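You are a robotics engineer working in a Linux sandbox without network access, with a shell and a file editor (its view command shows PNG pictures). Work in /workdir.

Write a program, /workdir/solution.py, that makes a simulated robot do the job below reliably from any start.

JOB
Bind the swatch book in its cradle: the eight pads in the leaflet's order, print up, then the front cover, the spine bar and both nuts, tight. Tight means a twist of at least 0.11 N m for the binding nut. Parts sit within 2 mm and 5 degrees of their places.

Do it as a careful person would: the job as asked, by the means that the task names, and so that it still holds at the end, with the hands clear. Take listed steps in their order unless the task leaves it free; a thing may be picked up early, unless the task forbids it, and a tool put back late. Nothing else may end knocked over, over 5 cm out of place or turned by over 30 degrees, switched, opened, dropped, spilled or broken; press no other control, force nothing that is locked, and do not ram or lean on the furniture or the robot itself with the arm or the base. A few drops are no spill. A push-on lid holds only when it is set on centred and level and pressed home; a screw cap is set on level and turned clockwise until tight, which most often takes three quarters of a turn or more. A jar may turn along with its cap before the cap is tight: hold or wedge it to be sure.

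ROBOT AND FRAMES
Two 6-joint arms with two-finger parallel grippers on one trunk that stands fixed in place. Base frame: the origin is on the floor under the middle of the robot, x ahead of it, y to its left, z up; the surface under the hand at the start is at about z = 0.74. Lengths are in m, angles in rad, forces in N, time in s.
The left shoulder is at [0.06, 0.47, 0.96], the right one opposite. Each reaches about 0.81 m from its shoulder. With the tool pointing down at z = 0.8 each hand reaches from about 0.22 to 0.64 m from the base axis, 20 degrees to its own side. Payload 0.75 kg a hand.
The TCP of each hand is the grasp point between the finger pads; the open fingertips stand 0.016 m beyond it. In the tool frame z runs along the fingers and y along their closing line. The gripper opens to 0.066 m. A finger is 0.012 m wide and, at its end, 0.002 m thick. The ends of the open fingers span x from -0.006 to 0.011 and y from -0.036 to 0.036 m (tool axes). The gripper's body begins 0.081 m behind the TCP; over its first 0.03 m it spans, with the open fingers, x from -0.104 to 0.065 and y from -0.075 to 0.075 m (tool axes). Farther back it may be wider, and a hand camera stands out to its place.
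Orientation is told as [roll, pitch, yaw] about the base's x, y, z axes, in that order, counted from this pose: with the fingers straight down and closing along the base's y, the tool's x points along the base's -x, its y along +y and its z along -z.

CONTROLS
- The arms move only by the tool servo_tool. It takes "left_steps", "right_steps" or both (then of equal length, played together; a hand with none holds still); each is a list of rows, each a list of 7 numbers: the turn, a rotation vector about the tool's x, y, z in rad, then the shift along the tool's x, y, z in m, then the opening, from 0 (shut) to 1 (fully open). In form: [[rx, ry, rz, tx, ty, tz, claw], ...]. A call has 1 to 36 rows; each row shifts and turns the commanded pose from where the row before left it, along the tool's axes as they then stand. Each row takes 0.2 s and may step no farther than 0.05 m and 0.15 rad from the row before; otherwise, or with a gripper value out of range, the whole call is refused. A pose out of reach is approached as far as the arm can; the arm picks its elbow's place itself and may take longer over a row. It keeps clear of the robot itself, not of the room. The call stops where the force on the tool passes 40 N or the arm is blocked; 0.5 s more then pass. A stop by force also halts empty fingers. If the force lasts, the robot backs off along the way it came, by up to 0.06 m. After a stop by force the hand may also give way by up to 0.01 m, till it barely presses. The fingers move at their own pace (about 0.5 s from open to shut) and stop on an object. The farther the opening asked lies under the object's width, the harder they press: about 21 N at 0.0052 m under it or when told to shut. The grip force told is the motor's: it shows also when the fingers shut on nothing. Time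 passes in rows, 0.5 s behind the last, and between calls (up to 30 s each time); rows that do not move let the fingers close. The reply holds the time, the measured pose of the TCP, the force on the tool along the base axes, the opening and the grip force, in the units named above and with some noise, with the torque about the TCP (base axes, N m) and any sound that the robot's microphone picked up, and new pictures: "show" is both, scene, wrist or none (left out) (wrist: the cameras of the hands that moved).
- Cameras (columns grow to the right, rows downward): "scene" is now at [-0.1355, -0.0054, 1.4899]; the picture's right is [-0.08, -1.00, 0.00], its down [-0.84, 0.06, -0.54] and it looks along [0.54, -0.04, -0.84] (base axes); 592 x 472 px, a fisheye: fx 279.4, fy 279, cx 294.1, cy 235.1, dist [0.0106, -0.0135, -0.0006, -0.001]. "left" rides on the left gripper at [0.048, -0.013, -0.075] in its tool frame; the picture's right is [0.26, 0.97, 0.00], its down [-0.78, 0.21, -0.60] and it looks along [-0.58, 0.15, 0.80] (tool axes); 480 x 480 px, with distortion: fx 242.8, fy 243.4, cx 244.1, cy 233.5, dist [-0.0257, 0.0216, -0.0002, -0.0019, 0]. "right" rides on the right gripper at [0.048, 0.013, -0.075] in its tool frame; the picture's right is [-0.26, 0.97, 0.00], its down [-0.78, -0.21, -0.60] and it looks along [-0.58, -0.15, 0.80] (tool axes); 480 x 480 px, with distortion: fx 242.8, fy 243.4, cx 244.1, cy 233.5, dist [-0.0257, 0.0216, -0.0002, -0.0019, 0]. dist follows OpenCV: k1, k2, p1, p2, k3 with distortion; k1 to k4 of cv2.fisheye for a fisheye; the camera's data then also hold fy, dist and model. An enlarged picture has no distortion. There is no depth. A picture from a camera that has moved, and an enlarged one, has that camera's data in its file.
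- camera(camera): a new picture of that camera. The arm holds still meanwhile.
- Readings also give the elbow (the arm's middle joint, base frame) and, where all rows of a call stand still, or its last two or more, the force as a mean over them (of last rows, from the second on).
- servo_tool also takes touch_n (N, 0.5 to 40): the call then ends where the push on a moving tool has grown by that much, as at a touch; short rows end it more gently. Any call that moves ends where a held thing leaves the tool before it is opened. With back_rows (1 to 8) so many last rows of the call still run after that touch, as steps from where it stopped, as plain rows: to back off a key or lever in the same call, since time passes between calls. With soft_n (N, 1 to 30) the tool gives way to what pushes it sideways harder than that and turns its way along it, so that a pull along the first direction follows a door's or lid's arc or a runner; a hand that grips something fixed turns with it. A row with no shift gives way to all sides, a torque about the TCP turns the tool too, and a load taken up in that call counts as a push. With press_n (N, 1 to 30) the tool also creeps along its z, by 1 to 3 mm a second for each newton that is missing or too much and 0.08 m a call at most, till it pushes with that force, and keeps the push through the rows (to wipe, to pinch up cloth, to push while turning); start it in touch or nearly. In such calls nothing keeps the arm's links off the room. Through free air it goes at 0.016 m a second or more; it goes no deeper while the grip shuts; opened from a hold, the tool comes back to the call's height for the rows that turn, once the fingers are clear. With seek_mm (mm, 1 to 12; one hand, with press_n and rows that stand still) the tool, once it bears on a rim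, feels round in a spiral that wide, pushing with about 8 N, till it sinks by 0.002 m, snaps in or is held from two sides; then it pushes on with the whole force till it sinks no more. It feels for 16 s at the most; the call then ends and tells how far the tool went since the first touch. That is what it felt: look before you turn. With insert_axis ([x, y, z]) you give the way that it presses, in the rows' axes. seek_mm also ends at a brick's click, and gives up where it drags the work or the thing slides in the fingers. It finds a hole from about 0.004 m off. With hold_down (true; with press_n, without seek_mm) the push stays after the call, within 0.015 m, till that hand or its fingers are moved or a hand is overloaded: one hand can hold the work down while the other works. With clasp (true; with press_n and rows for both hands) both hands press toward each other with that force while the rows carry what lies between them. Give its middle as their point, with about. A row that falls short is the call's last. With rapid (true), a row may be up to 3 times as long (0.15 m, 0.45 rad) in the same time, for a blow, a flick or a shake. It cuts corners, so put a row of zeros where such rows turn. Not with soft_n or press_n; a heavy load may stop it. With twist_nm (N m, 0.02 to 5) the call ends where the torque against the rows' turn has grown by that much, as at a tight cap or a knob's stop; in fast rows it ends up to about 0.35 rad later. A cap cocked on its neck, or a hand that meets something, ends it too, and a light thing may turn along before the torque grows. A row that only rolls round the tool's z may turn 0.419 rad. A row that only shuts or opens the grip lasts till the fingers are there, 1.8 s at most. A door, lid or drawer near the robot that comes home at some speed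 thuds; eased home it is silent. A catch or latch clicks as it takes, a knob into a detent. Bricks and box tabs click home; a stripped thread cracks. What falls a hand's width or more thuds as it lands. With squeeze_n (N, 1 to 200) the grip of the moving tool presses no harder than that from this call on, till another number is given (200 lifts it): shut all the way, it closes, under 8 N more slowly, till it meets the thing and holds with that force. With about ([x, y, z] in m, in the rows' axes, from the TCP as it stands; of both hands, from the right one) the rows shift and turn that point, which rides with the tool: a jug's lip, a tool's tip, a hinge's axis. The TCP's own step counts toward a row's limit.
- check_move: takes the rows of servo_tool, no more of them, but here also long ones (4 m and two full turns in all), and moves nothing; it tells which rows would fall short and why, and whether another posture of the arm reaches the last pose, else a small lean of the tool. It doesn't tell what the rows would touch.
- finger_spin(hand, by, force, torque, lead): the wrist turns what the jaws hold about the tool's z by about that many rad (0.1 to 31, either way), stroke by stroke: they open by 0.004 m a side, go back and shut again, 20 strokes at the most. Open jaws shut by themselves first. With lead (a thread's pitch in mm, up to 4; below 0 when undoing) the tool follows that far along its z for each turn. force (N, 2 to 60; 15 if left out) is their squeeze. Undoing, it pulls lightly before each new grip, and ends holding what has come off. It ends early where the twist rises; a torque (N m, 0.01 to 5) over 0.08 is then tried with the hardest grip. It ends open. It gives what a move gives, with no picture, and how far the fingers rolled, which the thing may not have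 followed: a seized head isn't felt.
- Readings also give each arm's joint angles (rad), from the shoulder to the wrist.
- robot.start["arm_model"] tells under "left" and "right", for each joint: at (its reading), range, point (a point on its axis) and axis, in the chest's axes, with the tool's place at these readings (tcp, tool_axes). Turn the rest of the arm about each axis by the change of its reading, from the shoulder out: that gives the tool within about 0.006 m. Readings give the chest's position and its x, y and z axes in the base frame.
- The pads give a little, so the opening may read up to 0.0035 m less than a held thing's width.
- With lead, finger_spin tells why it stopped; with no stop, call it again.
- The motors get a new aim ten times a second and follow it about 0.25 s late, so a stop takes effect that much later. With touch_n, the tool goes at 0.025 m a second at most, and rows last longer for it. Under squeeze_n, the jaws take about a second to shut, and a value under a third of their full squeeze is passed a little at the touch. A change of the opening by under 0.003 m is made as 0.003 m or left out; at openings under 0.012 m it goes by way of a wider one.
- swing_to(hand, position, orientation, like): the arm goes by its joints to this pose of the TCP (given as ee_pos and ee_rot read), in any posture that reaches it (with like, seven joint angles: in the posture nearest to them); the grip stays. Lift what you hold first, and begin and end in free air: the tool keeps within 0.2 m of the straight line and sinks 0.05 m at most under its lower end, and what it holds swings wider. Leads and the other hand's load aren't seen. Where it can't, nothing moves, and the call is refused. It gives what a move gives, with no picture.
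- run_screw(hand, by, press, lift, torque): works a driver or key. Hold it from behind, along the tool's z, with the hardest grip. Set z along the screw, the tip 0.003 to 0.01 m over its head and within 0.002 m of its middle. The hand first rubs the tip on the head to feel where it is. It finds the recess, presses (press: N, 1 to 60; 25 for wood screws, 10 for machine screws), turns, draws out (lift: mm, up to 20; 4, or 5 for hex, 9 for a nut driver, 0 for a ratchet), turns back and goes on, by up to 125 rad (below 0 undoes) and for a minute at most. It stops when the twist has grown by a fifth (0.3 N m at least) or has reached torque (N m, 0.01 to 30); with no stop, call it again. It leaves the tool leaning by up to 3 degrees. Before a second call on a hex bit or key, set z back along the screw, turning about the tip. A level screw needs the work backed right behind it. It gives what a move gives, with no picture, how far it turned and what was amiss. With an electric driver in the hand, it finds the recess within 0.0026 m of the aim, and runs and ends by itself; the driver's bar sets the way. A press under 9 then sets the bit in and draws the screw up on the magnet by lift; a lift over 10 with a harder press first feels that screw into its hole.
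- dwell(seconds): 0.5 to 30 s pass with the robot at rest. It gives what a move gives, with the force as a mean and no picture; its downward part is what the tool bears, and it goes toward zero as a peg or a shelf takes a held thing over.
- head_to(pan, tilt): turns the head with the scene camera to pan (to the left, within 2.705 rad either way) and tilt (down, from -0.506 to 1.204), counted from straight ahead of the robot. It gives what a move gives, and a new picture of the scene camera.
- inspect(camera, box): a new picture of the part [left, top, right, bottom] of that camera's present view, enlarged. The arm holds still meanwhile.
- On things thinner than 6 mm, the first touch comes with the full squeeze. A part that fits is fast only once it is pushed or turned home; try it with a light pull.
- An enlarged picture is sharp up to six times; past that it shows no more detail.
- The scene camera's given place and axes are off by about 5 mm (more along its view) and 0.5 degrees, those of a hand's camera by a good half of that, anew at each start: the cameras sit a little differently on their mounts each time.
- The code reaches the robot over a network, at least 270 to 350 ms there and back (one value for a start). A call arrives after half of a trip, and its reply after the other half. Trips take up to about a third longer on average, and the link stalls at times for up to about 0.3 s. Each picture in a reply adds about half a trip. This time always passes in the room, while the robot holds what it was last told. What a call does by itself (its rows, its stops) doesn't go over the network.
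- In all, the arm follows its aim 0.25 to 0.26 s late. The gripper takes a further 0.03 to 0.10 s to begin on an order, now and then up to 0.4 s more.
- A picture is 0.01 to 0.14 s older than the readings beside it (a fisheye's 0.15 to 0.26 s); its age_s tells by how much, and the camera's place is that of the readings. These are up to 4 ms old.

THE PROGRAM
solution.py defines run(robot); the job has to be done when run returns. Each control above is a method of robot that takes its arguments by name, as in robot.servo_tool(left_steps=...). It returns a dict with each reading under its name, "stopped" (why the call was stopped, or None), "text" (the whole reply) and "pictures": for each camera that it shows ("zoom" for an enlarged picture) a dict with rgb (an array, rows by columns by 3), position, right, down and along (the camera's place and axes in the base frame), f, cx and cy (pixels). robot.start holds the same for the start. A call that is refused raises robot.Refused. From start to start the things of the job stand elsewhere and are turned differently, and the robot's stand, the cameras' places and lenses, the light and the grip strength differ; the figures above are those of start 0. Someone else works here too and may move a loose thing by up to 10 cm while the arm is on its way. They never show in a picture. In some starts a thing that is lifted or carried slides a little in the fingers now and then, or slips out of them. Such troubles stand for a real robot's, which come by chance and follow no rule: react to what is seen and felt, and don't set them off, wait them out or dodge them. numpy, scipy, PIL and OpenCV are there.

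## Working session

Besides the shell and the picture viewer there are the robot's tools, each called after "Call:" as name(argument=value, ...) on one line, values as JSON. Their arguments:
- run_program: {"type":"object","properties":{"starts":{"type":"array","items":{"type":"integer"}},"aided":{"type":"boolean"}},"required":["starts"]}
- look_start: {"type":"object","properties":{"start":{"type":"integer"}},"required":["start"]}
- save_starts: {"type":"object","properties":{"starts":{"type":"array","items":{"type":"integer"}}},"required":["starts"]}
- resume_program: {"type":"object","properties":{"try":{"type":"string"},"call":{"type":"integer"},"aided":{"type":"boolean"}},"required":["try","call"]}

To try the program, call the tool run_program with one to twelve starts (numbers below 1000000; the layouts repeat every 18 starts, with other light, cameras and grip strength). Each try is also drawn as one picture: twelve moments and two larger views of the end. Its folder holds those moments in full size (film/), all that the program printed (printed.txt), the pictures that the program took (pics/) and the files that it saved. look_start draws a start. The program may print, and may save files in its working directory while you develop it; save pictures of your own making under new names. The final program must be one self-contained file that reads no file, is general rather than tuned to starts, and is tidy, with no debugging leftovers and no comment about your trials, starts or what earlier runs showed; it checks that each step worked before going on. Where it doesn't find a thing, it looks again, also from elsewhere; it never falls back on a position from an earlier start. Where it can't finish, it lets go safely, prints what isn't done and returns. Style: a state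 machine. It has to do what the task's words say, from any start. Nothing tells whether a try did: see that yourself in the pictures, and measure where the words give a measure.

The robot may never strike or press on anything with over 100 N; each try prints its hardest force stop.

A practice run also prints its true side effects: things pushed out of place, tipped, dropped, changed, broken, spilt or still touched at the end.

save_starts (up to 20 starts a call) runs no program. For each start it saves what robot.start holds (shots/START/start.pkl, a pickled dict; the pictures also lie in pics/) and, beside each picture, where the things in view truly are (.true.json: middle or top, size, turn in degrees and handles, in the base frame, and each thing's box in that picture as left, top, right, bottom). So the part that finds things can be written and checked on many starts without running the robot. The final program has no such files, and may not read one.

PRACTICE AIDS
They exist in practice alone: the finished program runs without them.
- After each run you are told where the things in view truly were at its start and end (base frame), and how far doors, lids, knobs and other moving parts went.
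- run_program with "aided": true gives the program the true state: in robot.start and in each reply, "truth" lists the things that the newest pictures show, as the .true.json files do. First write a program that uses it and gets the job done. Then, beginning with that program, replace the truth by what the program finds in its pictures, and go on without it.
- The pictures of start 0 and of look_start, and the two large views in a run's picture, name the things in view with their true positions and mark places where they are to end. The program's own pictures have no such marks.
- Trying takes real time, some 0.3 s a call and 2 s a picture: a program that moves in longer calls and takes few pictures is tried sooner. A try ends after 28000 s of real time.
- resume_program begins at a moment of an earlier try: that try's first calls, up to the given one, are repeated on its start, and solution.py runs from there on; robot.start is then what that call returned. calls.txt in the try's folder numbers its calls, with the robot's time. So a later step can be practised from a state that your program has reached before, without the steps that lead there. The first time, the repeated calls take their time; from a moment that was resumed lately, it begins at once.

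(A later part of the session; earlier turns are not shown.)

Call:
run_program(starts=[36,37,39,42,47,51,52,44,38,40,41,45], aided=true)

```text
start 36: the program ran to its end; ended at 531 s after 234 calls; force stops 0; side effects: none; picture: runs/040_start36/film.png
truly, at the start (base frame, m): purple swatch pad middle [0.484, -0.3, 0.76], turned -98.0 degrees; blue swatch pad middle [0.4, 0.081, 0.76], turned -84.0 degrees; green swatch pad middle [0.566, 0.1, 0.76], turned -84.0 degrees; yellow swatch pad middle [0.317, -0.278, 0.76], turned -98.0 degrees; orange swatch pad middle [0.316, 0.071, 0.76], turned -84.0 degrees; red swatch pad middle [0.567, -0.312, 0.76], turned -98.0 degrees; pink swatch pad middle [0.483, 0.09, 0.76], turned -84.0 degrees; white swatch pad middle [0.401, -0.289, 0.76], turned -98.0 degrees; front cover middle [0.322, -0.103, 0.759], turned -90.0 degrees; spine bar middle [0.407, -0.103, 0.759], turned -90.0 degrees; binding nut middle [0.48, -0.482, 0.746], turned -128.0 degrees; binding nut middle [0.44, -0.435, 0.746], turned -95.0 degrees; cover rest middle [0.362, -0.103, 0.749], turned -90.0 degrees; pad rest middle [0.442, -0.295, 0.749], turned -98.0 degrees; pad rest middle [0.441, 0.085, 0.749], turned -84.0 degrees; back cover middle [0.518, -0.11, 0.791], turned -90.0 degrees
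truly, at the end (base frame, m): purple swatch pad middle [0.484, -0.3, 0.76], turned -98.0 degrees; blue swatch pad middle [0.4, 0.081, 0.76], turned -84.0 degrees; green swatch pad middle [0.566, 0.1, 0.76], turned -84.0 degrees; yellow swatch pad middle [0.317, -0.278, 0.76], turned -98.0 degrees; orange swatch pad middle [0.316, 0.071, 0.76], turned -84.0 degrees; red swatch pad middle [0.567, -0.312, 0.76], turned -98.0 degrees; pink swatch pad middle [0.483, 0.09, 0.76], turned -84.0 degrees; white swatch pad middle [0.401, -0.289, 0.76], turned -98.0 degrees; front cover middle [0.518, -0.11, 0.766], turned -90.0 degrees; spine bar middle [0.407, -0.103, 0.759], turned -90.0 degrees; binding nut middle [0.534, -0.161, 0.821], turned -88.0 degrees; yellow t-shirt middle [0.508, 0.558, 0.753], its own corners (two of the hem, then the upper outer ends) [[0.302, 0.692, 0.742], [0.441, 0.393, 0.744], [0.535, 0.433, 0.741], [0.646, 0.778, 0.742]], the middle of its top edge [0.636, 0.487, 0.742], 58% lying open; pad rest middle [0.442, -0.295, 0.749], turned -98.0 degrees; cover rest middle [0.362, -0.103, 0.749], turned -90.0 degrees; back cover middle [0.518, -0.111, 0.791], turned -90.0 degrees; pad rest middle [0.441, 0.085, 0.749], turned -84.0 degrees
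In set_nut: the book isn't as high as it should be
The book is bound.

start 37: the program ran to its end; ended at 754 s after 313 calls; force stops 0; side effects: none; picture: runs/040_start37/film.png
truly, at the start (base frame, m): purple swatch pad middle [0.478, -0.189, 0.76], turned -93.0 degrees; blue swatch pad middle [0.421, 0.241, 0.76], turned -83.0 degrees; green swatch pad middle [0.587, 0.262, 0.76], turned -83.0 degrees; yellow swatch pad middle [0.31, -0.179, 0.76], turned -93.0 degrees; orange swatch pad middle [0.337, 0.23, 0.76], turned -83.0 degrees; red swatch pad middle [0.562, -0.193, 0.76], turned -93.0 degrees; pink swatch pad middle [0.504, 0.251, 0.76], turned -83.0 degrees; white swatch pad middle [0.394, -0.184, 0.76], turned -93.0 degrees; front cover middle [0.293, -0.008, 0.759], turned -90.0 degrees; spine bar middle [0.378, -0.008, 0.759], turned -90.0 degrees; binding nut middle [0.448, -0.327, 0.746], turned 112.0 degrees; binding nut middle [0.58, -0.341, 0.746], turned 101.0 degrees; cover rest middle [0.333, -0.008, 0.749], turned -90.0 degrees; pad rest middle [0.436, -0.186, 0.749], turned -93.0 degrees; back cover middle [0.518, 0.04, 0.791], turned -90.0 degrees; pad rest middle [0.462, 0.246, 0.749], turned -83.0 degrees
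truly, at the end (base frame, m): purple swatch pad middle [0.478, -0.189, 0.76], turned -93.0 degrees; blue swatch pad middle [0.421, 0.241, 0.76], turned -83.0 degrees; green swatch pad middle [0.587, 0.262, 0.76], turned -83.0 degrees; yellow swatch pad middle [0.31, -0.179, 0.76], turned -93.0 degrees; orange swatch pad middle [0.337, 0.23, 0.76], turned -83.0 degrees; red swatch pad middle [0.562, -0.193, 0.76], turned -93.0 degrees; pink swatch pad middle [0.504, 0.251, 0.76], turned -83.0 degrees; white swatch pad middle [0.394, -0.184, 0.76], turned -93.0 degrees; front cover middle [0.568, -0.381, 0.744], turned -63.0 degrees; spine bar middle [0.378, -0.008, 0.759], turned -90.0 degrees; binding nut middle [0.448, -0.321, 0.746], turned 107.0 degrees; binding nut middle [0.559, -0.328, 0.799], turned 101.0 degrees; pad rest middle [0.462, 0.246, 0.749], turned -83.0 degrees; back cover middle [0.567, -0.38, 0.769], turned -63.0 degrees; pad rest middle [0.436, -0.186, 0.749], turned -93.0 degrees; yellow t-shirt middle [0.508, 0.708, 0.753], its own corners (two of the hem, then the upper outer ends) [[0.302, 0.842, 0.742], [0.441, 0.543, 0.744], [0.535, 0.583, 0.741], [0.646, 0.928, 0.742]], the middle of its top edge [0.636, 0.637, 0.742], 58% lying open
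In set_nut: the nut doesn't go on the post
In set_nut: the book isn't as high as it should be
In pick: the first nut isn't where it was
In pick: the first nut isn't where it was
In set_nut: the book isn't as high as it should be
In set_nut: the book isn't as high as it should be
Not done: first nut, second nut, first nut again

start 39: the program ran to its end; ended at 698 s after 294 calls; force stops 0; side effects: none; picture: runs/040_start39/film.png
truly, at the start (base frame, m): purple swatch pad middle [0.573, -0.142, 0.76], turned -84.0 degrees; blue swatch pad middle [0.506, 0.298, 0.76], turned -67.0 degrees; green swatch pad middle [0.661, 0.363, 0.76], turned -67.0 degrees; yellow swatch pad middle [0.406, -0.161, 0.76], turned -84.0 degrees; orange swatch pad middle [0.429, 0.266, 0.76], turned -67.0 degrees; red swatch pad middle [0.656, -0.133, 0.76], turned -84.0 degrees; pink swatch pad middle [0.584, 0.33, 0.76], turned -67.0 degrees; white swatch pad middle [0.489, -0.151, 0.76], turned -84.0 degrees; front cover middle [0.42, 0.072, 0.759], turned -79.0 degrees; spine bar middle [0.504, 0.088, 0.759], turned -79.0 degrees; binding nut middle [0.534, -0.265, 0.746], turned 121.0 degrees; binding nut middle [0.654, -0.258, 0.746], turned -145.0 degrees; pad rest middle [0.531, -0.147, 0.749], turned -84.0 degrees; cover rest middle [0.46, 0.08, 0.749], turned -79.0 degrees; pad rest middle [0.545, 0.314, 0.749], turned -67.0 degrees; back cover middle [0.618, 0.09, 0.791], turned -90.0 degrees
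truly, at the end (base frame, m): purple swatch pad middle [0.573, -0.142, 0.76], turned -84.0 degrees; blue swatch pad middle [0.506, 0.298, 0.76], turned -67.0 degrees; green swatch pad middle [0.661, 0.363, 0.76], turned -67.0 degrees; yellow swatch pad middle [0.406, -0.161, 0.76], turned -84.0 degrees; orange swatch pad middle [0.429, 0.266, 0.76], turned -67.0 degrees; red swatch pad middle [0.656, -0.133, 0.76], turned -84.0 degrees; pink swatch pad middle [0.584, 0.33, 0.76], turned -67.0 degrees; white swatch pad middle [0.489, -0.151, 0.76], turned -84.0 degrees; front cover middle [0.618, 0.091, 0.766], turned -90.0 degrees; spine bar middle [0.498, 0.088, 0.759], turned -79.0 degrees; binding nut middle [0.633, 0.04, 0.774], turned -36.0 degrees; pad rest middle [0.545, 0.314, 0.749], turned -67.0 degrees; pad rest middle [0.531, -0.147, 0.749], turned -84.0 degrees; cover rest middle [0.451, 0.079, 0.749], turned -79.0 degrees; yellow t-shirt middle [0.608, 0.758, 0.753], its own corners (two of the hem, then the upper outer ends) [[0.401, 0.892, 0.742], [0.541, 0.593, 0.744], [0.635, 0.633, 0.741], [0.746, 0.978, 0.742]], the middle of its top edge [0.736, 0.687, 0.742], 58% lying open
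In set_nut: the book isn't as high as it should be
In pick: the first nut isn't where it was
The book is bound.

start 42: the program ran to its end; ended at 470 s after 226 calls; force stops 0; side effects: none; picture: runs/040_start42/film.png
truly, at the start (base frame, m): purple swatch pad middle [0.558, -0.328, 0.76], turned -99.0 degrees; blue swatch pad middle [0.47, 0.118, 0.76], turned -62.0 degrees; green swatch pad middle [0.619, 0.196, 0.76], turned -62.0 degrees; yellow swatch pad middle [0.392, -0.301, 0.76], turned -99.0 degrees; orange swatch pad middle [0.396, 0.08, 0.76], turned -62.0 degrees; red swatch pad middle [0.641, -0.341, 0.76], turned -99.0 degrees; pink swatch pad middle [0.545, 0.157, 0.76], turned -62.0 degrees; white swatch pad middle [0.475, -0.315, 0.76], turned -99.0 degrees; front cover middle [0.363, -0.109, 0.759], turned -78.0 degrees; spine bar middle [0.446, -0.091, 0.759], turned -78.0 degrees; binding nut middle [0.491, -0.444, 0.746], turned 60.0 degrees; binding nut middle [0.587, -0.451, 0.746], turned -156.0 degrees; cover rest middle [0.402, -0.1, 0.749], turned -78.0 degrees; pad rest middle [0.508, 0.138, 0.749], turned -62.0 degrees; pad rest middle [0.517, -0.321, 0.749], turned -99.0 degrees; back cover middle [0.568, -0.11, 0.791], turned -90.0 degrees
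truly, at the end (base frame, m): purple swatch pad middle [0.558, -0.328, 0.76], turned -99.0 degrees; blue swatch pad middle [0.47, 0.118, 0.76], turned -62.0 degrees; green swatch pad middle [0.619, 0.196, 0.76], turned -62.0 degrees; yellow swatch pad middle [0.392, -0.301, 0.76], turned -99.0 degrees; orange swatch pad middle [0.396, 0.08, 0.76], turned -62.0 degrees; red swatch pad middle [0.641, -0.341, 0.76], turned -99.0 degrees; pink swatch pad middle [0.545, 0.157, 0.76], turned -62.0 degrees; white swatch pad middle [0.479, -0.312, 0.76], turned -104.0 degrees; front cover middle [0.467, -0.372, 0.767], turned -85.0 degrees; spine bar middle [0.446, -0.091, 0.759], turned -78.0 degrees; binding nut middle [0.488, -0.421, 0.822], turned 19.0 degrees; binding nut middle [0.479, -0.321, 0.822], turned -161.0 degrees; back cover middle [0.467, -0.372, 0.792], turned -85.0 degrees; pad rest middle [0.517, -0.321, 0.749], turned -99.0 degrees; yellow t-shirt middle [0.558, 0.558, 0.753], its own corners (two of the hem, then the upper outer ends) [[0.352, 0.692, 0.742], [0.491, 0.393, 0.744], [0.585, 0.433, 0.741], [0.696, 0.778, 0.742]], the middle of its top edge [0.686, 0.487, 0.742], 58% lying open; cover rest middle [0.402, -0.1, 0.749], turned -78.0 degrees
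In set_nut: the nut doesn't go on the post
In recover: the right arm met something
In pick: the second nut isn't where it was
In pick: the second nut isn't where it was
In pick: the second nut isn't where it was
In pick: the second nut isn't where it was
Not done: second nut

start 47: the program ran to its end; ended at 430 s after 211 calls; force stops 0; side effects: none; picture: runs/040_start47/film.png
truly, at the start (base frame, m): purple swatch pad middle [0.594, -0.266, 0.76], turned -82.0 degrees; blue swatch pad middle [0.492, 0.187, 0.76], turned -114.0 degrees; green swatch pad middle [0.645, 0.118, 0.76], turned -114.0 degrees; yellow swatch pad middle [0.427, -0.288, 0.76], turned -82.0 degrees; orange swatch pad middle [0.415, 0.221, 0.76], turned -114.0 degrees; red swatch pad middle [0.677, -0.255, 0.76], turned -82.0 degrees; pink swatch pad middle [0.569, 0.153, 0.76], turned -114.0 degrees; white swatch pad middle [0.51, -0.277, 0.76], turned -82.0 degrees; front cover middle [0.437, -0.061, 0.759], turned -111.0 degrees; spine bar middle [0.517, -0.091, 0.759], turned -111.0 degrees; binding nut middle [0.565, -0.443, 0.746], turned 104.0 degrees; binding nut middle [0.673, -0.383, 0.746], turned -9.0 degrees; cover rest middle [0.475, -0.075, 0.749], turned -111.0 degrees; pad rest middle [0.53, 0.17, 0.749], turned -114.0 degrees; back cover middle [0.618, -0.06, 0.791], turned -90.0 degrees; pad rest middle [0.552, -0.272, 0.749], turned -82.0 degrees
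truly, at the end (base frame, m): purple swatch pad middle [0.594, -0.266, 0.76], turned -82.0 degrees; blue swatch pad middle [0.492, 0.187, 0.76], turned -114.0 degrees; green swatch pad middle [0.645, 0.118, 0.76], turned -114.0 degrees; yellow swatch pad middle [0.427, -0.288, 0.76], turned -82.0 degrees; orange swatch pad middle [0.415, 0.221, 0.76], turned -114.0 degrees; red swatch pad middle [0.677, -0.255, 0.76], turned -82.0 degrees; pink swatch pad middle [0.569, 0.153, 0.76], turned -114.0 degrees; white swatch pad middle [0.51, -0.277, 0.76], turned -82.0 degrees; front cover middle [0.618, -0.06, 0.766], turned -90.0 degrees; spine bar middle [0.517, -0.091, 0.759], turned -111.0 degrees; binding nut middle [0.634, -0.01, 0.821], turned 71.0 degrees; binding nut middle [0.673, -0.384, 0.749], turned 55.0 degrees; pad rest middle [0.552, -0.272, 0.749], turned -82.0 degrees; yellow t-shirt middle [0.608, 0.608, 0.753], its own corners (two of the hem, then the upper outer ends) [[0.402, 0.742, 0.742], [0.541, 0.443, 0.744], [0.635, 0.483, 0.741], [0.746, 0.828, 0.742]], the middle of its top edge [0.736, 0.537, 0.742], 58% lying open; pad rest middle [0.53, 0.17, 0.749], turned -114.0 degrees
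In pick: the second nut isn't where it was
In survey: not found: nut
In survey: not found: nut
In survey: not found: nut
In survey: not found: nut
In survey: not found: nut
Not done: second nut

start 51: the program ran to its end; ended at 531 s after 253 calls; force stops 0; side effects: none; picture: runs/040_start51/film.png
truly, at the start (base frame, m): purple swatch pad middle [0.594, -0.283, 0.76], turned -99.0 degrees; blue swatch pad middle [0.499, 0.198, 0.76], turned -109.0 degrees; green swatch pad middle [0.658, 0.143, 0.76], turned -109.0 degrees; yellow swatch pad middle [0.428, -0.258, 0.76], turned -99.0 degrees; orange swatch pad middle [0.42, 0.225, 0.76], turned -109.0 degrees; red swatch pad middle [0.677, -0.296, 0.76], turned -99.0 degrees; pink swatch pad middle [0.579, 0.171, 0.76], turned -109.0 degrees; white swatch pad middle [0.511, -0.27, 0.76], turned -99.0 degrees; front cover middle [0.429, -0.084, 0.759], turned -88.0 degrees; spine bar middle [0.514, -0.081, 0.759], turned -88.0 degrees; binding nut middle [0.421, -0.416, 0.746], turned 88.0 degrees; binding nut middle [0.507, -0.435, 0.746], turned 63.0 degrees; cover rest middle [0.469, -0.082, 0.749], turned -88.0 degrees; pad rest middle [0.553, -0.277, 0.749], turned -99.0 degrees; pad rest middle [0.539, 0.184, 0.749], turned -109.0 degrees; back cover middle [0.618, -0.06, 0.791], turned -90.0 degrees
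truly, at the end (base frame, m): purple swatch pad middle [0.594, -0.283, 0.76], turned -99.0 degrees; blue swatch pad middle [0.499, 0.198, 0.76], turned -109.0 degrees; green swatch pad middle [0.658, 0.143, 0.76], turned -109.0 degrees; yellow swatch pad middle [0.428, -0.258, 0.76], turned -99.0 degrees; orange swatch pad middle [0.42, 0.225, 0.76], turned -109.0 degrees; red swatch pad middle [0.677, -0.296, 0.76], turned -99.0 degrees; pink swatch pad middle [0.579, 0.171, 0.76], turned -109.0 degrees; white swatch pad middle [0.511, -0.27, 0.76], turned -99.0 degrees; front cover middle [0.437, -0.425, 0.744], turned -23.0 degrees; spine bar middle [0.514, -0.081, 0.759], turned -88.0 degrees; binding nut middle [0.489, -0.429, 0.799], turned 130.0 degrees; binding nut middle [0.397, -0.39, 0.799], turned 87.0 degrees; back cover middle [0.437, -0.424, 0.769], turned -23.0 degrees; pad rest middle [0.553, -0.277, 0.749], turned -99.0 degrees; yellow t-shirt middle [0.608, 0.608, 0.753], its own corners (two of the hem, then the upper outer ends) [[0.401, 0.742, 0.742], [0.541, 0.443, 0.744], [0.635, 0.483, 0.741], [0.746, 0.828, 0.742]], the middle of its top edge [0.736, 0.537, 0.742], 58% lying open; pad rest middle [0.539, 0.184, 0.749], turned -109.0 degrees
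In set_nut: the nut doesn't go on the post
In pick: the second nut isn't where it was
In pick: the second nut isn't where it was
In pick: the second nut isn't where it was
In pick: the second nut isn't where it was
In pick: the second nut isn't where it was
Not done: second nut

start 52: the program ran to its end; ended at 252 s after 118 calls; force stops 0; side effects: swatch front is still touched; picture: runs/040_start52/film.png
truly, at the start (base frame, m): purple swatch pad middle [0.554, -0.133, 0.76], turned -93.0 degrees; blue swatch pad middle [0.448, 0.33, 0.76], turned -85.0 degrees; green swatch pad middle [0.615, 0.345, 0.76], turned -85.0 degrees; yellow swatch pad middle [0.386, -0.125, 0.76], turned -93.0 degrees; orange swatch pad middle [0.364, 0.323, 0.76], turned -85.0 degrees; red swatch pad middle [0.637, -0.137, 0.76], turned -93.0 degrees; pink swatch pad middle [0.532, 0.337, 0.76], turned -85.0 degrees; white swatch pad middle [0.47, -0.129, 0.76], turned -93.0 degrees; front cover middle [0.397, 0.055, 0.759], turned -57.0 degrees; spine bar middle [0.468, 0.101, 0.759], turned -57.0 degrees; binding nut middle [0.446, -0.282, 0.746], turned -138.0 degrees; binding nut middle [0.644, -0.261, 0.746], turned 53.0 degrees; cover rest middle [0.43, 0.077, 0.749], turned -57.0 degrees; pad rest middle [0.49, 0.334, 0.749], turned -85.0 degrees; back cover middle [0.568, 0.09, 0.791], turned -90.0 degrees; pad rest middle [0.512, -0.131, 0.749], turned -93.0 degrees
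truly, at the end (base frame, m): purple swatch pad middle [0.554, -0.133, 0.76], turned -93.0 degrees; blue swatch pad middle [0.448, 0.33, 0.76], turned -85.0 degrees; green swatch pad middle [0.615, 0.345, 0.76], turned -85.0 degrees; yellow swatch pad middle [0.386, -0.125, 0.76], turned -93.0 degrees; orange swatch pad middle [0.364, 0.323, 0.76], turned -85.0 degrees; red swatch pad middle [0.637, -0.137, 0.76], turned -93.0 degrees; pink swatch pad middle [0.532, 0.337, 0.76], turned -85.0 degrees; white swatch pad middle [0.47, -0.129, 0.76], turned -93.0 degrees; front cover middle [0.35, 0.045, 1.067], turned -125.0 degrees; spine bar middle [0.465, 0.162, 0.747], turned 39.0 degrees; binding nut middle [0.446, -0.282, 0.746], turned -138.0 degrees; binding nut middle [0.644, -0.261, 0.746], turned 53.0 degrees; cover rest middle [0.43, 0.077, 0.749], turned -57.0 degrees; back cover middle [0.568, 0.09, 0.791], turned -90.0 degrees; pad rest middle [0.512, -0.131, 0.749], turned -93.0 degrees; pad rest middle [0.49, 0.334, 0.749], turned -85.0 degrees
In thread: row 1 steps farther than a row can; nothing moved
In recover: row 1 steps farther than a row can; nothing moved
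In recover: row 1 steps farther than a row can; nothing moved
In recover: row 1 steps farther than a row can; nothing moved
In recover: row 1 steps farther than a row can; nothing moved
In recover: row 1 steps farther than a row can; nothing moved
While letting go: row 1 steps farther than a row can; nothing moved
While letting go: row 1 steps farther than a row can; nothing moved
Not done: cover, first nut, second nut, first nut again

start 44: the program ran to its end; ended at 658 s after 307 calls; force stops 0; side effects: none; picture: runs/040_start44/film.png
truly, at the start (base frame, m): purple swatch pad middle [0.509, -0.257, 0.76], turned -99.0 degrees; blue swatch pad middle [0.398, 0.227, 0.76], turned -113.0 degrees; green swatch pad middle [0.552, 0.161, 0.76], turned -113.0 degrees; yellow swatch pad middle [0.343, -0.231, 0.76], turned -99.0 degrees; orange swatch pad middle [0.321, 0.26, 0.76], turned -113.0 degrees; red swatch pad middle [0.592, -0.27, 0.76], turned -99.0 degrees; pink swatch pad middle [0.475, 0.194, 0.76], turned -113.0 degrees; white swatch pad middle [0.426, -0.244, 0.76], turned -99.0 degrees; front cover middle [0.321, -0.045, 0.759], turned -92.0 degrees; spine bar middle [0.406, -0.048, 0.759], turned -92.0 degrees; binding nut middle [0.431, -0.389, 0.746], turned -83.0 degrees; binding nut middle [0.51, -0.371, 0.746], turned 97.0 degrees; cover rest middle [0.361, -0.046, 0.749], turned -92.0 degrees; back cover middle [0.518, -0.01, 0.791], turned -90.0 degrees; pad rest middle [0.436, 0.211, 0.749], turned -113.0 degrees; pad rest middle [0.467, -0.25, 0.749], turned -99.0 degrees
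truly, at the end (base frame, m): purple swatch pad middle [0.509, -0.257, 0.76], turned -99.0 degrees; blue swatch pad middle [0.398, 0.227, 0.76], turned -113.0 degrees; green swatch pad middle [0.552, 0.161, 0.76], turned -113.0 degrees; yellow swatch pad middle [0.343, -0.231, 0.76], turned -99.0 degrees; orange swatch pad middle [0.321, 0.26, 0.76], turned -113.0 degrees; red swatch pad middle [0.592, -0.27, 0.76], turned -99.0 degrees; pink swatch pad middle [0.475, 0.194, 0.76], turned -113.0 degrees; white swatch pad middle [0.426, -0.244, 0.76], turned -99.0 degrees; front cover middle [0.519, -0.405, 0.744], turned -74.0 degrees; spine bar middle [0.406, -0.048, 0.759], turned -92.0 degrees; binding nut middle [0.435, -0.388, 0.746], turned -88.0 degrees; binding nut middle [0.521, -0.352, 0.799], turned 69.0 degrees; back cover middle [0.519, -0.404, 0.769], turned -75.0 degrees; pad rest middle [0.467, -0.25, 0.749], turned -99.0 degrees; pad rest middle [0.436, 0.211, 0.749], turned -113.0 degrees; yellow t-shirt middle [0.508, 0.658, 0.753], its own corners (two of the hem, then the upper outer ends) [[0.302, 0.792, 0.742], [0.441, 0.493, 0.744], [0.535, 0.533, 0.741], [0.646, 0.878, 0.742]], the middle of its top edge [0.636, 0.587, 0.742], 58% lying open
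In set_nut: the nut doesn't go on the post
In recover: the right arm met something
In pick: the first nut isn't where it was
In pick: the first nut isn't where it was
In set_nut: the book isn't as high as it should be
In set_nut: the book isn't as high as it should be
Not done: first nut, second nut, first nut again

start 38: the program ran to its end; ended at 435 s after 199 calls; force stops 0; side effects: none; picture: runs/040_start38/film.png
truly, at the start (base frame, m): purple swatch pad middle [0.539, -0.192, 0.76], turned -83.0 degrees; blue swatch pad middle [0.46, 0.294, 0.76], turned -85.0 degrees; green swatch pad middle [0.627, 0.307, 0.76], turned -85.0 degrees; yellow swatch pad middle [0.372, -0.212, 0.76], turned -83.0 degrees; orange swatch pad middle [0.376, 0.287, 0.76], turned -85.0 degrees; red swatch pad middle [0.622, -0.183, 0.76], turned -83.0 degrees; pink swatch pad middle [0.543, 0.3, 0.76], turned -85.0 degrees; white swatch pad middle [0.455, -0.202, 0.76], turned -83.0 degrees; front cover middle [0.398, 0.113, 0.759], turned -105.0 degrees; spine bar middle [0.48, 0.091, 0.759], turned -105.0 degrees; binding nut middle [0.483, -0.313, 0.746], turned 104.0 degrees; binding nut middle [0.582, -0.341, 0.746], turned 117.0 degrees; cover rest middle [0.437, 0.103, 0.749], turned -105.0 degrees; pad rest middle [0.502, 0.297, 0.749], turned -85.0 degrees; back cover middle [0.568, 0.04, 0.791], turned -90.0 degrees; pad rest middle [0.497, -0.197, 0.749], turned -83.0 degrees
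truly, at the end (base frame, m): purple swatch pad middle [0.539, -0.192, 0.76], turned -83.0 degrees; blue swatch pad middle [0.46, 0.294, 0.76], turned -85.0 degrees; green swatch pad middle [0.627, 0.307, 0.76], turned -85.0 degrees; yellow swatch pad middle [0.372, -0.212, 0.76], turned -83.0 degrees; orange swatch pad middle [0.376, 0.287, 0.76], turned -85.0 degrees; red swatch pad middle [0.622, -0.183, 0.76], turned -83.0 degrees; pink swatch pad middle [0.543, 0.3, 0.76], turned -85.0 degrees; white swatch pad middle [0.455, -0.202, 0.76], turned -83.0 degrees; front cover middle [0.568, 0.04, 0.766], turned -90.0 degrees; spine bar middle [0.48, 0.091, 0.759], turned -105.0 degrees; binding nut middle [0.584, -0.01, 0.821], turned 75.0 degrees; binding nut middle [0.584, 0.09, 0.821], turned 139.0 degrees; pad rest middle [0.502, 0.297, 0.749], turned -85.0 degrees; pad rest middle [0.497, -0.197, 0.749], turned -83.0 degrees; yellow t-shirt middle [0.558, 0.708, 0.753], its own corners (two of the hem, then the upper outer ends) [[0.352, 0.842, 0.742], [0.491, 0.543, 0.744], [0.585, 0.583, 0.741], [0.696, 0.928, 0.742]], the middle of its top edge [0.686, 0.637, 0.742], 58% lying open; cover rest middle [0.436, 0.103, 0.749], turned -105.0 degrees
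The book is bound.

start 40: the program ran to its end; ended at 931 s after 472 calls; force stops 0; side effects: none; picture: runs/040_start40/film.png
truly, at the start (base frame, m): purple swatch pad middle [0.547, -0.301, 0.76], turned -90.0 degrees; blue swatch pad middle [0.48, 0.133, 0.76], turned -93.0 degrees; green swatch pad middle [0.648, 0.124, 0.76], turned -93.0 degrees; yellow swatch pad middle [0.379, -0.302, 0.76], turned -90.0 degrees; orange swatch pad middle [0.397, 0.137, 0.76], turned -93.0 degrees; red swatch pad middle [0.631, -0.3, 0.76], turned -90.0 degrees; pink swatch pad middle [0.564, 0.129, 0.76], turned -93.0 degrees; white swatch pad middle [0.463, -0.301, 0.76], turned -90.0 degrees; front cover middle [0.362, -0.114, 0.759], turned -80.0 degrees; spine bar middle [0.446, -0.099, 0.759], turned -80.0 degrees; binding nut middle [0.405, -0.412, 0.746], turned 97.0 degrees; binding nut middle [0.548, -0.412, 0.746], turned 74.0 degrees; cover rest middle [0.401, -0.107, 0.749], turned -80.0 degrees; pad rest middle [0.505, -0.301, 0.749], turned -90.0 degrees; back cover middle [0.568, -0.06, 0.791], turned -90.0 degrees; pad rest middle [0.522, 0.131, 0.749], turned -93.0 degrees
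truly, at the end (base frame, m): purple swatch pad middle [0.568, -0.3, 0.759], turned -97.0 degrees; blue swatch pad middle [0.48, 0.133, 0.76], turned -93.0 degrees; green swatch pad middle [0.648, 0.124, 0.76], turned -93.0 degrees; yellow swatch pad middle [0.379, -0.302, 0.76], turned -90.0 degrees; orange swatch pad middle [0.397, 0.137, 0.76], turned -93.0 degrees; red swatch pad middle [0.632, -0.301, 0.768], turned -90.0 degrees; pink swatch pad middle [0.564, 0.129, 0.76], turned -93.0 degrees; white swatch pad middle [0.463, -0.301, 0.76], turned -90.0 degrees; front cover middle [0.599, -0.392, 0.761], turned -90.0 degrees; spine bar middle [0.446, -0.099, 0.759], turned -80.0 degrees; binding nut middle [0.614, -0.354, 0.826], turned 68.0 degrees; binding nut middle [0.615, -0.452, 0.804], turned 69.0 degrees; pad rest middle [0.505, -0.301, 0.749], turned -90.0 degrees; back cover middle [0.599, -0.396, 0.785], turned -89.0 degrees; yellow t-shirt middle [0.558, 0.608, 0.753], its own corners (two of the hem, then the upper outer ends) [[0.352, 0.742, 0.742], [0.491, 0.443, 0.744], [0.585, 0.483, 0.741], [0.696, 0.828, 0.742]], the middle of its top edge [0.686, 0.537, 0.742], 58% lying open; cover rest middle [0.401, -0.107, 0.749], turned -80.0 degrees
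In set_nut: the book isn't as high as it should be
In set_nut: the book isn't as high as it should be
In pick: the second nut isn't where it was
In set_nut: the book isn't as high as it should be
In set_nut: the book isn't as high as it should be
In set_nut: the book isn't as high as it should be
In set_nut: the nut doesn't go on the post
While letting go: the right arm met something
Not done: second nut

start 41: the program ran to its end; ended at 746 s after 350 calls; force stops 0; side effects: none; picture: runs/040_start41/film.png
truly, at the start (base frame, m): purple swatch pad middle [0.54, -0.221, 0.76], turned -82.0 degrees; blue swatch pad middle [0.455, 0.221, 0.76], turned -94.0 degrees; green swatch pad middle [0.622, 0.209, 0.76], turned -94.0 degrees; yellow swatch pad middle [0.374, -0.245, 0.76], turned -82.0 degrees; orange swatch pad middle [0.371, 0.226, 0.76], turned -94.0 degrees; red swatch pad middle [0.623, -0.209, 0.76], turned -82.0 degrees; pink swatch pad middle [0.538, 0.215, 0.76], turned -94.0 degrees; white swatch pad middle [0.457, -0.233, 0.76], turned -82.0 degrees; front cover middle [0.409, -0.029, 0.759], turned -97.0 degrees; spine bar middle [0.493, -0.039, 0.759], turned -97.0 degrees; binding nut middle [0.474, -0.351, 0.746], turned 112.0 degrees; cover rest middle [0.449, -0.034, 0.749], turned -97.0 degrees; pad rest middle [0.496, 0.218, 0.749], turned -94.0 degrees; back cover middle [0.568, -0.01, 0.791], turned -90.0 degrees; pad rest middle [0.498, -0.227, 0.749], turned -82.0 degrees
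truly, at the end (base frame, m): purple swatch pad middle [0.54, -0.221, 0.76], turned -82.0 degrees; blue swatch pad middle [0.455, 0.221, 0.76], turned -94.0 degrees; green swatch pad middle [0.622, 0.209, 0.76], turned -94.0 degrees; yellow swatch pad middle [0.374, -0.245, 0.76], turned -82.0 degrees; orange swatch pad middle [0.371, 0.226, 0.76], turned -94.0 degrees; red swatch pad middle [0.623, -0.209, 0.76], turned -82.0 degrees; pink swatch pad middle [0.538, 0.215, 0.76], turned -94.0 degrees; white swatch pad middle [0.457, -0.233, 0.76], turned -82.0 degrees; front cover middle [0.568, -0.01, 0.766], turned -90.0 degrees; spine bar middle [0.493, -0.039, 0.759], turned -97.0 degrees; binding nut middle [0.584, -0.06, 0.821], turned 82.0 degrees; pad rest middle [0.498, -0.227, 0.749], turned -82.0 degrees; pad rest middle [0.496, 0.218, 0.749], turned -94.0 degrees; yellow t-shirt middle [0.558, 0.658, 0.753], its own corners (two of the hem, then the upper outer ends) [[0.352, 0.792, 0.742], [0.491, 0.493, 0.744], [0.585, 0.533, 0.741], [0.696, 0.878, 0.742]], the middle of its top edge [0.686, 0.587, 0.742], 58% lying open
In thread: the right arm met something
In set_nut: the nut doesn't go on the post
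The book is bound.

start 45: the program ran to its end; ended at 632 s after 297 calls; force stops 1, the hardest at 40 N; side effects: swatch back tipped; swatch nut1 is still touched; picture: runs/040_start45/film.png
truly, at the start (base frame, m): purple swatch pad middle [0.49, -0.215, 0.76], turned -98.0 degrees; blue swatch pad middle [0.416, 0.187, 0.76], turned -89.0 degrees; green swatch pad middle [0.584, 0.191, 0.76], turned -89.0 degrees; yellow swatch pad middle [0.324, -0.19, 0.76], turned -98.0 degrees; orange swatch pad middle [0.332, 0.185, 0.76], turned -89.0 degrees; red swatch pad middle [0.573, -0.227, 0.76], turned -98.0 degrees; pink swatch pad middle [0.5, 0.189, 0.76], turned -89.0 degrees; white swatch pad middle [0.407, -0.203, 0.76], turned -98.0 degrees; front cover middle [0.314, 0.007, 0.759], turned -105.0 degrees; spine bar middle [0.397, -0.015, 0.759], turned -105.0 degrees; binding nut middle [0.387, -0.334, 0.746], turned 117.0 degrees; cover rest middle [0.353, -0.003, 0.749], turned -105.0 degrees; pad rest middle [0.449, -0.209, 0.749], turned -98.0 degrees; pad rest middle [0.458, 0.188, 0.749], turned -89.0 degrees; back cover middle [0.518, -0.01, 0.791], turned -90.0 degrees; leaflet middle [0.747, 0.016, 0.873], turned -90.0 degrees
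truly, at the end (base frame, m): purple swatch pad middle [0.511, -0.214, 0.763], turned -112.0 degrees; blue swatch pad middle [0.416, 0.187, 0.76], turned -89.0 degrees; green swatch pad middle [0.584, 0.191, 0.76], turned -89.0 degrees; yellow swatch pad middle [0.324, -0.19, 0.76], turned -98.0 degrees; orange swatch pad middle [0.332, 0.185, 0.76], turned -89.0 degrees; red swatch pad middle [0.574, -0.226, 0.76], turned -98.0 degrees; pink swatch pad middle [0.5, 0.189, 0.76], turned -89.0 degrees; white swatch pad middle [0.407, -0.202, 0.76], turned -98.0 degrees; front cover middle [0.334, -0.458, 0.905], turned -110.0 degrees; spine bar middle [0.397, -0.015, 0.759], turned -105.0 degrees; binding nut middle [0.374, -0.394, 0.899], turned 93.0 degrees; binding nut middle [0.354, -0.452, 0.979], turned 32.0 degrees; back cover middle [0.341, -0.441, 0.92], turned -109.0 degrees; yellow t-shirt middle [0.508, 0.658, 0.753], its own corners (two of the hem, then the upper outer ends) [[0.302, 0.792, 0.742], [0.441, 0.493, 0.744], [0.535, 0.533, 0.741], [0.646, 0.878, 0.742]], the middle of its top edge [0.636, 0.587, 0.742], 58% lying open; pad rest middle [0.449, -0.208, 0.749], turned -98.0 degrees; pad rest middle [0.458, 0.188, 0.749], turned -89.0 degrees
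In set_nut: the nut doesn't go on the post
In survey: not found: nut
In survey: not found: nut
In survey: not found: nut
In survey: not found: nut
In survey: not found: nut
Not done: second nut
```

```bash
cd /workdir; for s in 36 37 38 39 40 41 42 44 45 47 51; do echo "--- $s"; grep -E "touch|TRIAL|TROUBLE|offset|lifted" runs/040_start$s/log.txt | head -22 | awk '{printf "%s | ", $0} END {print ""}' | tr -s ' ' | cut -c1-1100; done
```

```text
--- 36
 109 touch -2.826 | 114 offset 1.377 -0.5951 | 129 TRIAL right 3.806 [ 0.72 0.22 -7.46] | 153 touch -6.842 | 155 TROUBLE the book isn't as high as it should be | 196 touch -3.774 | 201 offset -1.2 0.01996 | 211 TRIAL right -0.2912 [ 0.51 -1.52 -2. ] | 213 lifted [ 3.23 -0.35 12.45] | 229 TRIAL right 3.531 [-0.69 -0.89 -5.16] | 
--- 37
 102 touch -4.521 | 107 offset 0.3526 -1.147 | 119 TRIAL right -3.795 [ 0.97 -0.23 -0.36] | 121 lifted [2.44 0.29 5.37] | 135 TRIAL right -0.2312 [ 0.02 0.04 -3.17] | 137 lifted [ 0.12 -0.2 1.15] | 161 TRIAL right -6.759 [2.49 0.03 4.08] | 163 lifted [ 2.3 -0.71 5.52] | 164 TROUBLE the nut doesn't go on the post | 202 touch -10.4 | 204 TROUBLE the book isn't as high as it should be | 222 TROUBLE the first nut isn't where it was | 231 TROUBLE the first nut isn't where it was | 259 touch -9.338 | 261 TROUBLE the book isn't as high as it should be | 296 touch -9.198 | 298 TROUBLE the book isn't as high as it should be | 
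--- 38
 120 touch -0.748 | 125 offset -1.226 -0.8647 | 135 TRIAL left 0.3004 [-1.79 0. -0.62] | 137 lifted [-1.21 -0.42 6.18] | 150 TRIAL left 3.882 [ 0.18 0.77 -4.11] | 176 touch -1.352 | 181 offset 0.8946 -0.09888 | 194 TRIAL right 3.692 [ 1.46 0.14 -6.51] | 
--- 39
 128 touch -6.389 | 130 TROUBLE the book isn't as high as it should be | 156 TROUBLE the first nut isn't where it was | 212 touch -2.52 | 217 offset 0.8185 0.3742 | 229 TRIAL left 3.78 [ 0.52 0.32 -5.35] | 270 touch -3.169 | 275 offset -1.075 -0.5332 | 289 TRIAL left 10.17 [ -3.49 1.45 -13.18] | 
--- 40
 134 touch -6.955 | 136 TROUBLE the book isn't as high as it should be | 179 touch -3.55 | 184 offset 0.8464 1.238 | 195 TRIAL right 3.468 [-0.1 0.94 -5.92] | 224 touch -6.3 | 226 TROUBLE the book isn't as high as it should be | 246 TROUBLE the second nut isn't where it was | 280 touch -6.156 | 282 TROUBLE the book isn't as high as it should be | 324 touch -6.536 | 326 TROUBLE the book isn't as high as it should be | 368 touch -7.007 | 370 TROUBLE the book isn't as high as it should be | 415 touch -5.202 | 420 offset 0.9665 0.7113 | 432 TRIAL right -3.852 [ 1.51 2.04 -1.61] | 434 lifted [3.66 1.94 6.03] | 451 TRIAL right -0.4161 [ 0.31 -0.09 -4.49] | 453 lifted [ 0.48 -0.32 -0.98] | 466 TROUBLE the nut doesn't go on the post | 
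--- 41
 63 TROUBLE the right arm met something | 133 touch -2.727 | 138 offset 0.9002 -0.7935 | 149 TRIAL right 3.622 [-0.32 -0.02 -5.4 ] | 182 touch -5.882 | 187 offset 0.3924 1.448 | 195 TRIAL right -9.035 [1.53 1.86 3.01] | 197 lifted [1.03 2.1 9.63] | 209 TRIAL right -8.913 [2.57 0.96 2.98] | 211 lifted [ 2.83 0.89 10.38] | 222 TRIAL right -8.862 [2.77 1.61 3.13] | 224 lifted [0.51 1.31 3.56] | 236 TRIAL right -8.903 [1.13 0.33 3.12] | 238 lifted [1.82 0.93 9.94] | 250 TRIAL right -8.557 [0.99 0.95 1.97] | 252 lifted [2.04 2.02 9.27] | 264 TRIAL right -8.564 [2.42 0.24 1.88] | 266 lifted [3.1 0.38 7.16] | 267 TROUBLE the nut doesn't go on the post | 300 touch -3.558 | 305 offset 0.5142 1.409 | 313 TRIAL right -1.056 [-1.01 1.67 -2.04] | 
--- 42
 101 touch -1.304 | 106 offset -0.6509 -0.6216 | 119 TRIAL right 3.795 [-1.15 -0.47 -4.4 ] | 146 touch -5.706 | 151 offset -0.7289 1.311 | 162 TRIAL right -0.2803 [ 0.18 -0.8 -5.64] | 164 lifted [-0.54 -0.73 0.89] | 180 TROUBLE the nut doesn't go on the post | 185 TROUBLE the right arm met something | 195 TROUBLE the second nut isn't where it was | 204 TROUBLE the second nut isn't where it was | 213 TROUBLE the second nut isn't where it was | 222 TROUBLE the second nut isn't where it was | 
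--- 44
 112 touch -5.189 | 117 offset 0.8406 -1.242 | 127 TRIAL right -4.009 [ 3.4 0.99 -0.75] | 129 lifted [2.34 1.24 4.1 ] | 144 TRIAL right -3.835 [0.86 1.34 0.11] | 146 lifted [1.4 0.89 5.08] | 161 TRIAL right -3.95 [0.61 1.64 0.14] | 163 lifted [0.46 2.28 3.82] | 179 TRIAL right -3.796 [ 0.43 -0.08 -0.13] | 181 lifted [0.62 0.44 5.68] | 197 TRIAL right -0.241 [ 0.03 -0.43 -3.98] | 199 lifted [ 0.21 -0.72 -1.85] | 203 TROUBLE the nut doesn't go on the post | 209 TROUBLE the right arm met something | 219 TROUBLE the first nut isn't where it was | 228 TROUBLE the first nut isn't where it was | 253 touch -6.312 | 255 TROUBLE the book isn't as high as it should be | 291 touch -7.811 | 293 TROUBLE the book isn't as high as it should be | 
--- 45
 105 touch -1.161 | 110 offset 0.08358 0.8961 | 121 TRIAL right 3.842 [-0.52 -0.47 -4.94] | 146 touch -5.463 | 151 offset -0.3497 1.148 | 167 TRIAL right -0.3147 [-0.57 -0.51 -6.64] | 169 lifted [ 0.25 0.47 -0.13] | 180 TRIAL right -6.812 [ 1.97 -0.2 -0.47] | 182 lifted [3.07 0.54 7.57] | 194 TRIAL right -7.119 [2.09 1.69 1.22] | 196 lifted [ 3.21 2.62 10.57] | 216 TRIAL right -6.588 [2.41 0.55 0.36] | 218 lifted [3.19 1.29 6.93] | 219 TROUBLE the nut doesn't go on the post | 244 TROUBLE not found: nut | 257 TROUBLE not found: nut | 270 TROUBLE not found: nut | 283 TROUBLE not found: nut | 296 TROUBLE not found: nut | 
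--- 47
 103 touch -4.131 | 108 offset 0.3126 -0.844 | 117 TRIAL right 0.1963 [ 1.19 0.24 -3.52] | 119 lifted [ 1.05 0.18 -1.89] | 133 TRIAL right 3.909 [ 0.52 0.52 -6.47] | 142 TROUBLE the second nut isn't where it was | 158 TROUBLE not found: nut | 171 TROUBLE not found: nut | 184 TROUBLE not found: nut | 197 TROUBLE not found: nut | 210 TROUBLE not found: nut | 
--- 51
 99 touch 0.1299 | 104 offset 1.254 0.8231 | 114 TRIAL right 0.3131 [0.65 1.47 0.24] | 116 lifted [0.51 2.14 5.59] | 132 TRIAL right 3.94 [-0.05 -0.22 -3.18] | 157 touch -3.128 | 162 offset 0.8009 -0.4106 | 171 TRIAL right -0.04903 [ 0.4 -0.61 -3.62] | 173 lifted [0.43 0.12 0.45] | 189 TROUBLE the nut doesn't go on the post | 210 TROUBLE the second nut isn't where it was | 219 TROUBLE the second nut isn't where it was | 228 TROUBLE the second nut isn't where it was | 240 TROUBLE the second nut isn't where it was | 249 TROUBLE the second nut isn't where it was | 
```

```bash
cd /workdir && awk '/== pick/{f=1} f' runs/040_start52/log.txt | grep -v "truth" | head -50 | cut -c1-200; awk '/== pick/{f=1} f' runs/040_start41/log.txt | grep -v "truth" | head -30 | cut -c1-200
```

```text
  49 == pick ['cover'] t=134 real=162
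  53 above left [ 1.44  1.97  0.42 -6.7   5.39  1.9 ] 0.9821  [60.06 54.98 53.96]
  54   hover [ -1.21  -1.99   1.07 -10.45  20.82   2.63]
  55   hover [  3.69  -4.64  -7.84 -21.63  -5.32  -2.76]
  56   hover [ -0.78   2.79 -14.22  17.07  17.67  -2.  ]
  57   hover [  3.43  -4.17 -17.29 -20.65  -6.58 -13.88]
  58   hover [ -1.82   3.17 -14.21  14.58  15.91  -3.55]
  59   hover [-2.8   2.15 -2.98 14.   20.69 -1.06]
  60   hover [  3.34  -6.35  -8.15 -24.64 -13.09 -11.37]
  61   hover [ -1.22   4.13 -13.55  13.98  21.16   5.22]
  62   hover [-1.26  1.84 -2.76  6.2  -1.41 -8.14]
  63 down left [-0.6  -0.06 -0.72  1.21  0.02 -0.17] 0.9896  None
  64   sink [384.35  90.41 761.38] 0.5668
  65   sink [384.85  90.42 757.55] 0.2677
  66   sink [385.24  90.75 756.57] 0.4922
  66 at grasp [ 2.77 -1.96  1.19  1.01  4.5  -9.03]
  67 width 0.0512
  69 held left [  0.44   1.79   0.85   7.94 -28.44 -16.49] 0.9643  None
  69 == thread ['cover'] t=190 real=195
  74 held left [  -1.35   -0.54    6.62   41.97 -292.09  -16.45] 0.9552 * None
  75   hover [ 96.87 146.59  -9.76   3.86 231.04 856.01]
  76   hover [103.61 147.31 -25.81   1.69 221.78 842.35]
  77   hover [110.12 147.37 -45.35  -1.17 219.12 831.54]
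  78   hover [116.04 146.34 -63.62  -2.37 210.98 821.89]
  79   hover [121.81 144.39 -82.24  -6.98 203.84 803.3 ]
  80   hover [128.99 142.36 -97.45  -8.27 193.01 791.17]
  81   hover [ 134.69  138.27 -111.92  -13.74  177.06  772.  ]
  82   hover [ 142.12  135.23 -130.87  -10.01  173.31  750.03]
  83   hover [ 148.99  130.23 -146.53  -12.24  160.67  732.81]
  84   hover [ 156.    125.85 -162.14  -15.96  148.    715.79]
  85   hover [ 162.32  120.17 -178.67  -18.34  134.15  689.81]
  86   hover [ 170.23  110.99 -193.06  -17.74  121.77  669.22]
  87   hover [ 177.79  105.56 -207.76  -24.3    95.65  643.01]
  88   hover [ 184.51   98.16 -220.79  -26.     78.91  618.87]
  90   sink [ 401.65    4.37 1044.53] 4.412
  91   sink [ 401.75    4.01 1044.33] 9.212
  93 Traceback (most recent call last):
  File "solution.py", line 1709, in run
    state = state()
  File "solution.py", line 1531, in thread
    sunk = arm.sink(arm.held @ holes, entered, 0.005) or arm.dip(arm.held @ holes, entered, 0.012) < entered + 0.001
                                                         ~~~~~~~^^^^^^^^^^^^^^^^^^^^^^^^^^^^^^^^^^
  File "solution.py", line 416, in dip
    if self.play_rows(self.rows([self.aim + down * turn], 0.006)):
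       ~~~~~~~~~~~~~~^^^^^^^^^^^^^^^^^^^^^^^^^^^^^^^^^^^^^^^^^^^^
  File "solution.py", line 274, in play_rows
    reply = self.robot.servo_tool(**{self.hand + "_steps": rows[k:k + 36]}, **options)
  File "solution.py", line 1741, in f
    r = a(**k); s.__dict__['last'] = r; _log[3] = r.get('time', _log[3])
  53 == pick ['cover'] t=161 real=164
  55 above right [ 2.26  1.65 -0.2   0.98 -3.58  1.72] 0.9917  [98.14 96.19 95.47]
  56   hover [ 0.75  0.19  1.45 -6.03  3.16 -3.71]
  57 down right [-0.54  0.12 -0.27  1.57  2.34 -2.68] 0.9112  None
  58   sink [402.39 -88.81 760.97] 1.336
  59   sink [402.24 -89.13 757.76] 0.7291
  59 at grasp [-0.62 -0.75 -1.18  0.96  2.62 -2.93]
  60 width 0.0515
  62 held right [-0.19 -1.04  1.37 54.74  9.94 -2.88] 1  None
  62 == thread ['cover'] t=177 real=178
  63 STOPPED servo_tool stopped in row 6 (right hand): the held thing left the tool; the commanded pose is now the measured one
  63 TROUBLE the right arm met something
  64 == recover ['cover'] t=180 real=181
  67 == survey ['cover'] t=186 real=183
  71 survey [] {'cover': [0.409, -0.027, 0.762], 'back': [0.568, -0.009, 0.766]} []
  71 == choose_plate ['cover'] t=191 real=193
  71   grasp left 3 8.582 (0.066, 39, 6)
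  71   grasp left 1 0.8264 (0.05, 30, 0)
  71   grasp right 2 5.329 (0.058, 43, 3)
  71   grasp right 3 6.116 (0.058, 39, 3)
  71   grasp right 1 0.8264 (0.05, 30, 0)
  71   grasp left 2 8.02 (0.066, 43, 3)
  73 book right [ 1.    1.8   1.03 -1.26 -4.23 -6.5   0.   -0.   -0.   -0.   -0.   -0.  ] 0.9545 [0.8, 1.0] [1.0, 1.0]
  73 == pick ['cover'] t=203 real=200
  75 above right [ 2.2   1.63 -0.21  0.73 -2.59  1.43] 0.9732  [99.74 97.32 96.12]
  76   hover [ 1.99 -0.81  0.28  0.82  8.02  5.95]
  77   hover [1.   1.5  2.45 4.79 4.15 8.23]
  78 down right [-1.11  0.02  0.04 -4.58  2.59 -3.  ] 0.933  None
  79   sink [398.83 -88.81 759.4 ] 0.1619
  80   sink [399.13 -88.42 758.27] 0.553
```

```bash
cd /workdir && awk '$1>=255 && $1<=295' runs/040_start39/log.txt | cut -c1-170; echo; awk '$1>=133 && $1<=160' runs/040_start47/log.txt | cut -c1-170
```

```text
 255 width 0.0188
 257 held left [ 1.09 -0.31  0.04 -0.32 -0.53 -0.  ] 0.75 * None
 257 == set_nut ['second nut'] t=608 real=549
 261 held left [ 0.03 -0.03  0.04 -0.12 -0.28 -0.  ] 0.625 * None
 262   hover [-1.19 -0.99  3.59  3.28 -8.89  5.08]
 263   hover [-1.64  0.37 -2.37  4.67 -5.02  3.39]
 264   dip [624.94  50.22 826.83] 0 [ 2.7 -2.7  2.9]
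 265   dip [623.55  50.64 822.99] 0.1621 [ 3.5 -2.3  2. ]
 266   dip [622.6   50.84 819.24] 0.412 [-2.   1.6  2.5]
 267   dip [622.45  50.81 817.2 ] 2.365 [-2.8  2.   3. ]
 268   dip [622.62  50.85 817.02] 6.192 [-6.   3.4  4.6]
 269   dip [622.84  50.76 816.96] 7.936 [-9.3  6.5  5.7]
 270 touch -3.169
 274 held left [-0.31  0.04  0.01 -0.16 10.4   0.  ] 0.7063 * None
 275 book left [-0.63  0.9  -0.15 -0.16 -1.43 -1.02 -0.16  0.19  0.36 -0.87 -5.08  2.35] 0.9545 [0.8275862068965517] [1.0]
 275 offset -1.075 -0.5332
 277   hover [-2.44  2.63 -5.59  7.31 20.54  5.86]
 278   hover [-0.19  0.63  0.23  1.12  2.95 -3.08]
 279   hover [-0.44 -0.49 -1.75  1.46  3.17 -4.57]
 280   hover [-0.11 -1.2   0.16  1.34 -0.36 -1.25]
 281   hover [ 0.48 -0.98  0.34 -0.63 -2.25 -0.69]
 282   hover [-0.36 -1.14  0.06 -0.34 -2.36 -3.45]
 283   hover [-0.48 -1.08  1.69 -2.47 -3.03 -2.84]
 284   hover [ 0.1   0.47  0.47 -1.68 -4.04 -2.76]
 285   dip [621.54  44.62 822.61] 1.117 [ 2.6 -1.7  2.7]
 286   dip [619.94  45.2  817.07] 0 [-5.3  4.1  2.5]
 287   dip [620.34  45.46 816.59] 3.521 [ 4.5 -3.5  2.5]
 288   dip [619.61  46.61 812.71] 3.643 [ 1.4 -0.3  3.6]
 289   dip [617.92  47.31 806.79] 1.476 [-8.5  4.7  2.7]
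 289 TRIAL left 10.17 [ -3.49   1.45 -13.18]
 293 == screw ['second nut'] t=692 real=608
 293 == finish [] t=692 real=608

 133 TRIAL right 3.909 [ 0.52  0.52 -6.47]
 137 == screw ['first nut'] t=288 real=304
 137 == choose_nut ['second nut'] t=288 real=304
 137 nut plan 0.4124 right True [38. 55. 45.]
 137 == pick ['second nut'] t=288 real=305
 139 above right [-0.19  4.67  0.06  0.13 -0.1  -0.  ] 1  [254.18 254.17 203.1 ]
 140   hover [  2.39  -3.11   4.41 -10.61   3.46  -3.81]
 141   hover [  0.67  -0.     1.6  -10.62  -2.16  -5.1 ]
 142 down right [-0.94 -4.26  0.03  0.03 -0.06 -0.  ] 0.5291 * None
 142 TROUBLE the second nut isn't where it was
 143    truth binding nut [0.634, -0.01, 0.821] 71 0
 143    truth back cover [0.618, -0.06, 0.791] -90 0
 143    truth leaflet [0.848, -0.068, 0.873] -90 0
 143 == recover ['second nut'] t=304 real=316
 145 == survey ['second nut'] t=308 real=318
 149 survey ['nut'] {'back': [0.625, -0.063, 0.766]} []
 153 survey ['nut'] {'back': [0.625, -0.063, 0.766]} []
 157 survey ['nut'] {'back': [0.625, -0.063, 0.766]} []
 158 TROUBLE not found: nut
 159 == recover ['second nut'] t=335 real=353
 159 == survey ['second nut'] t=335 real=353
```

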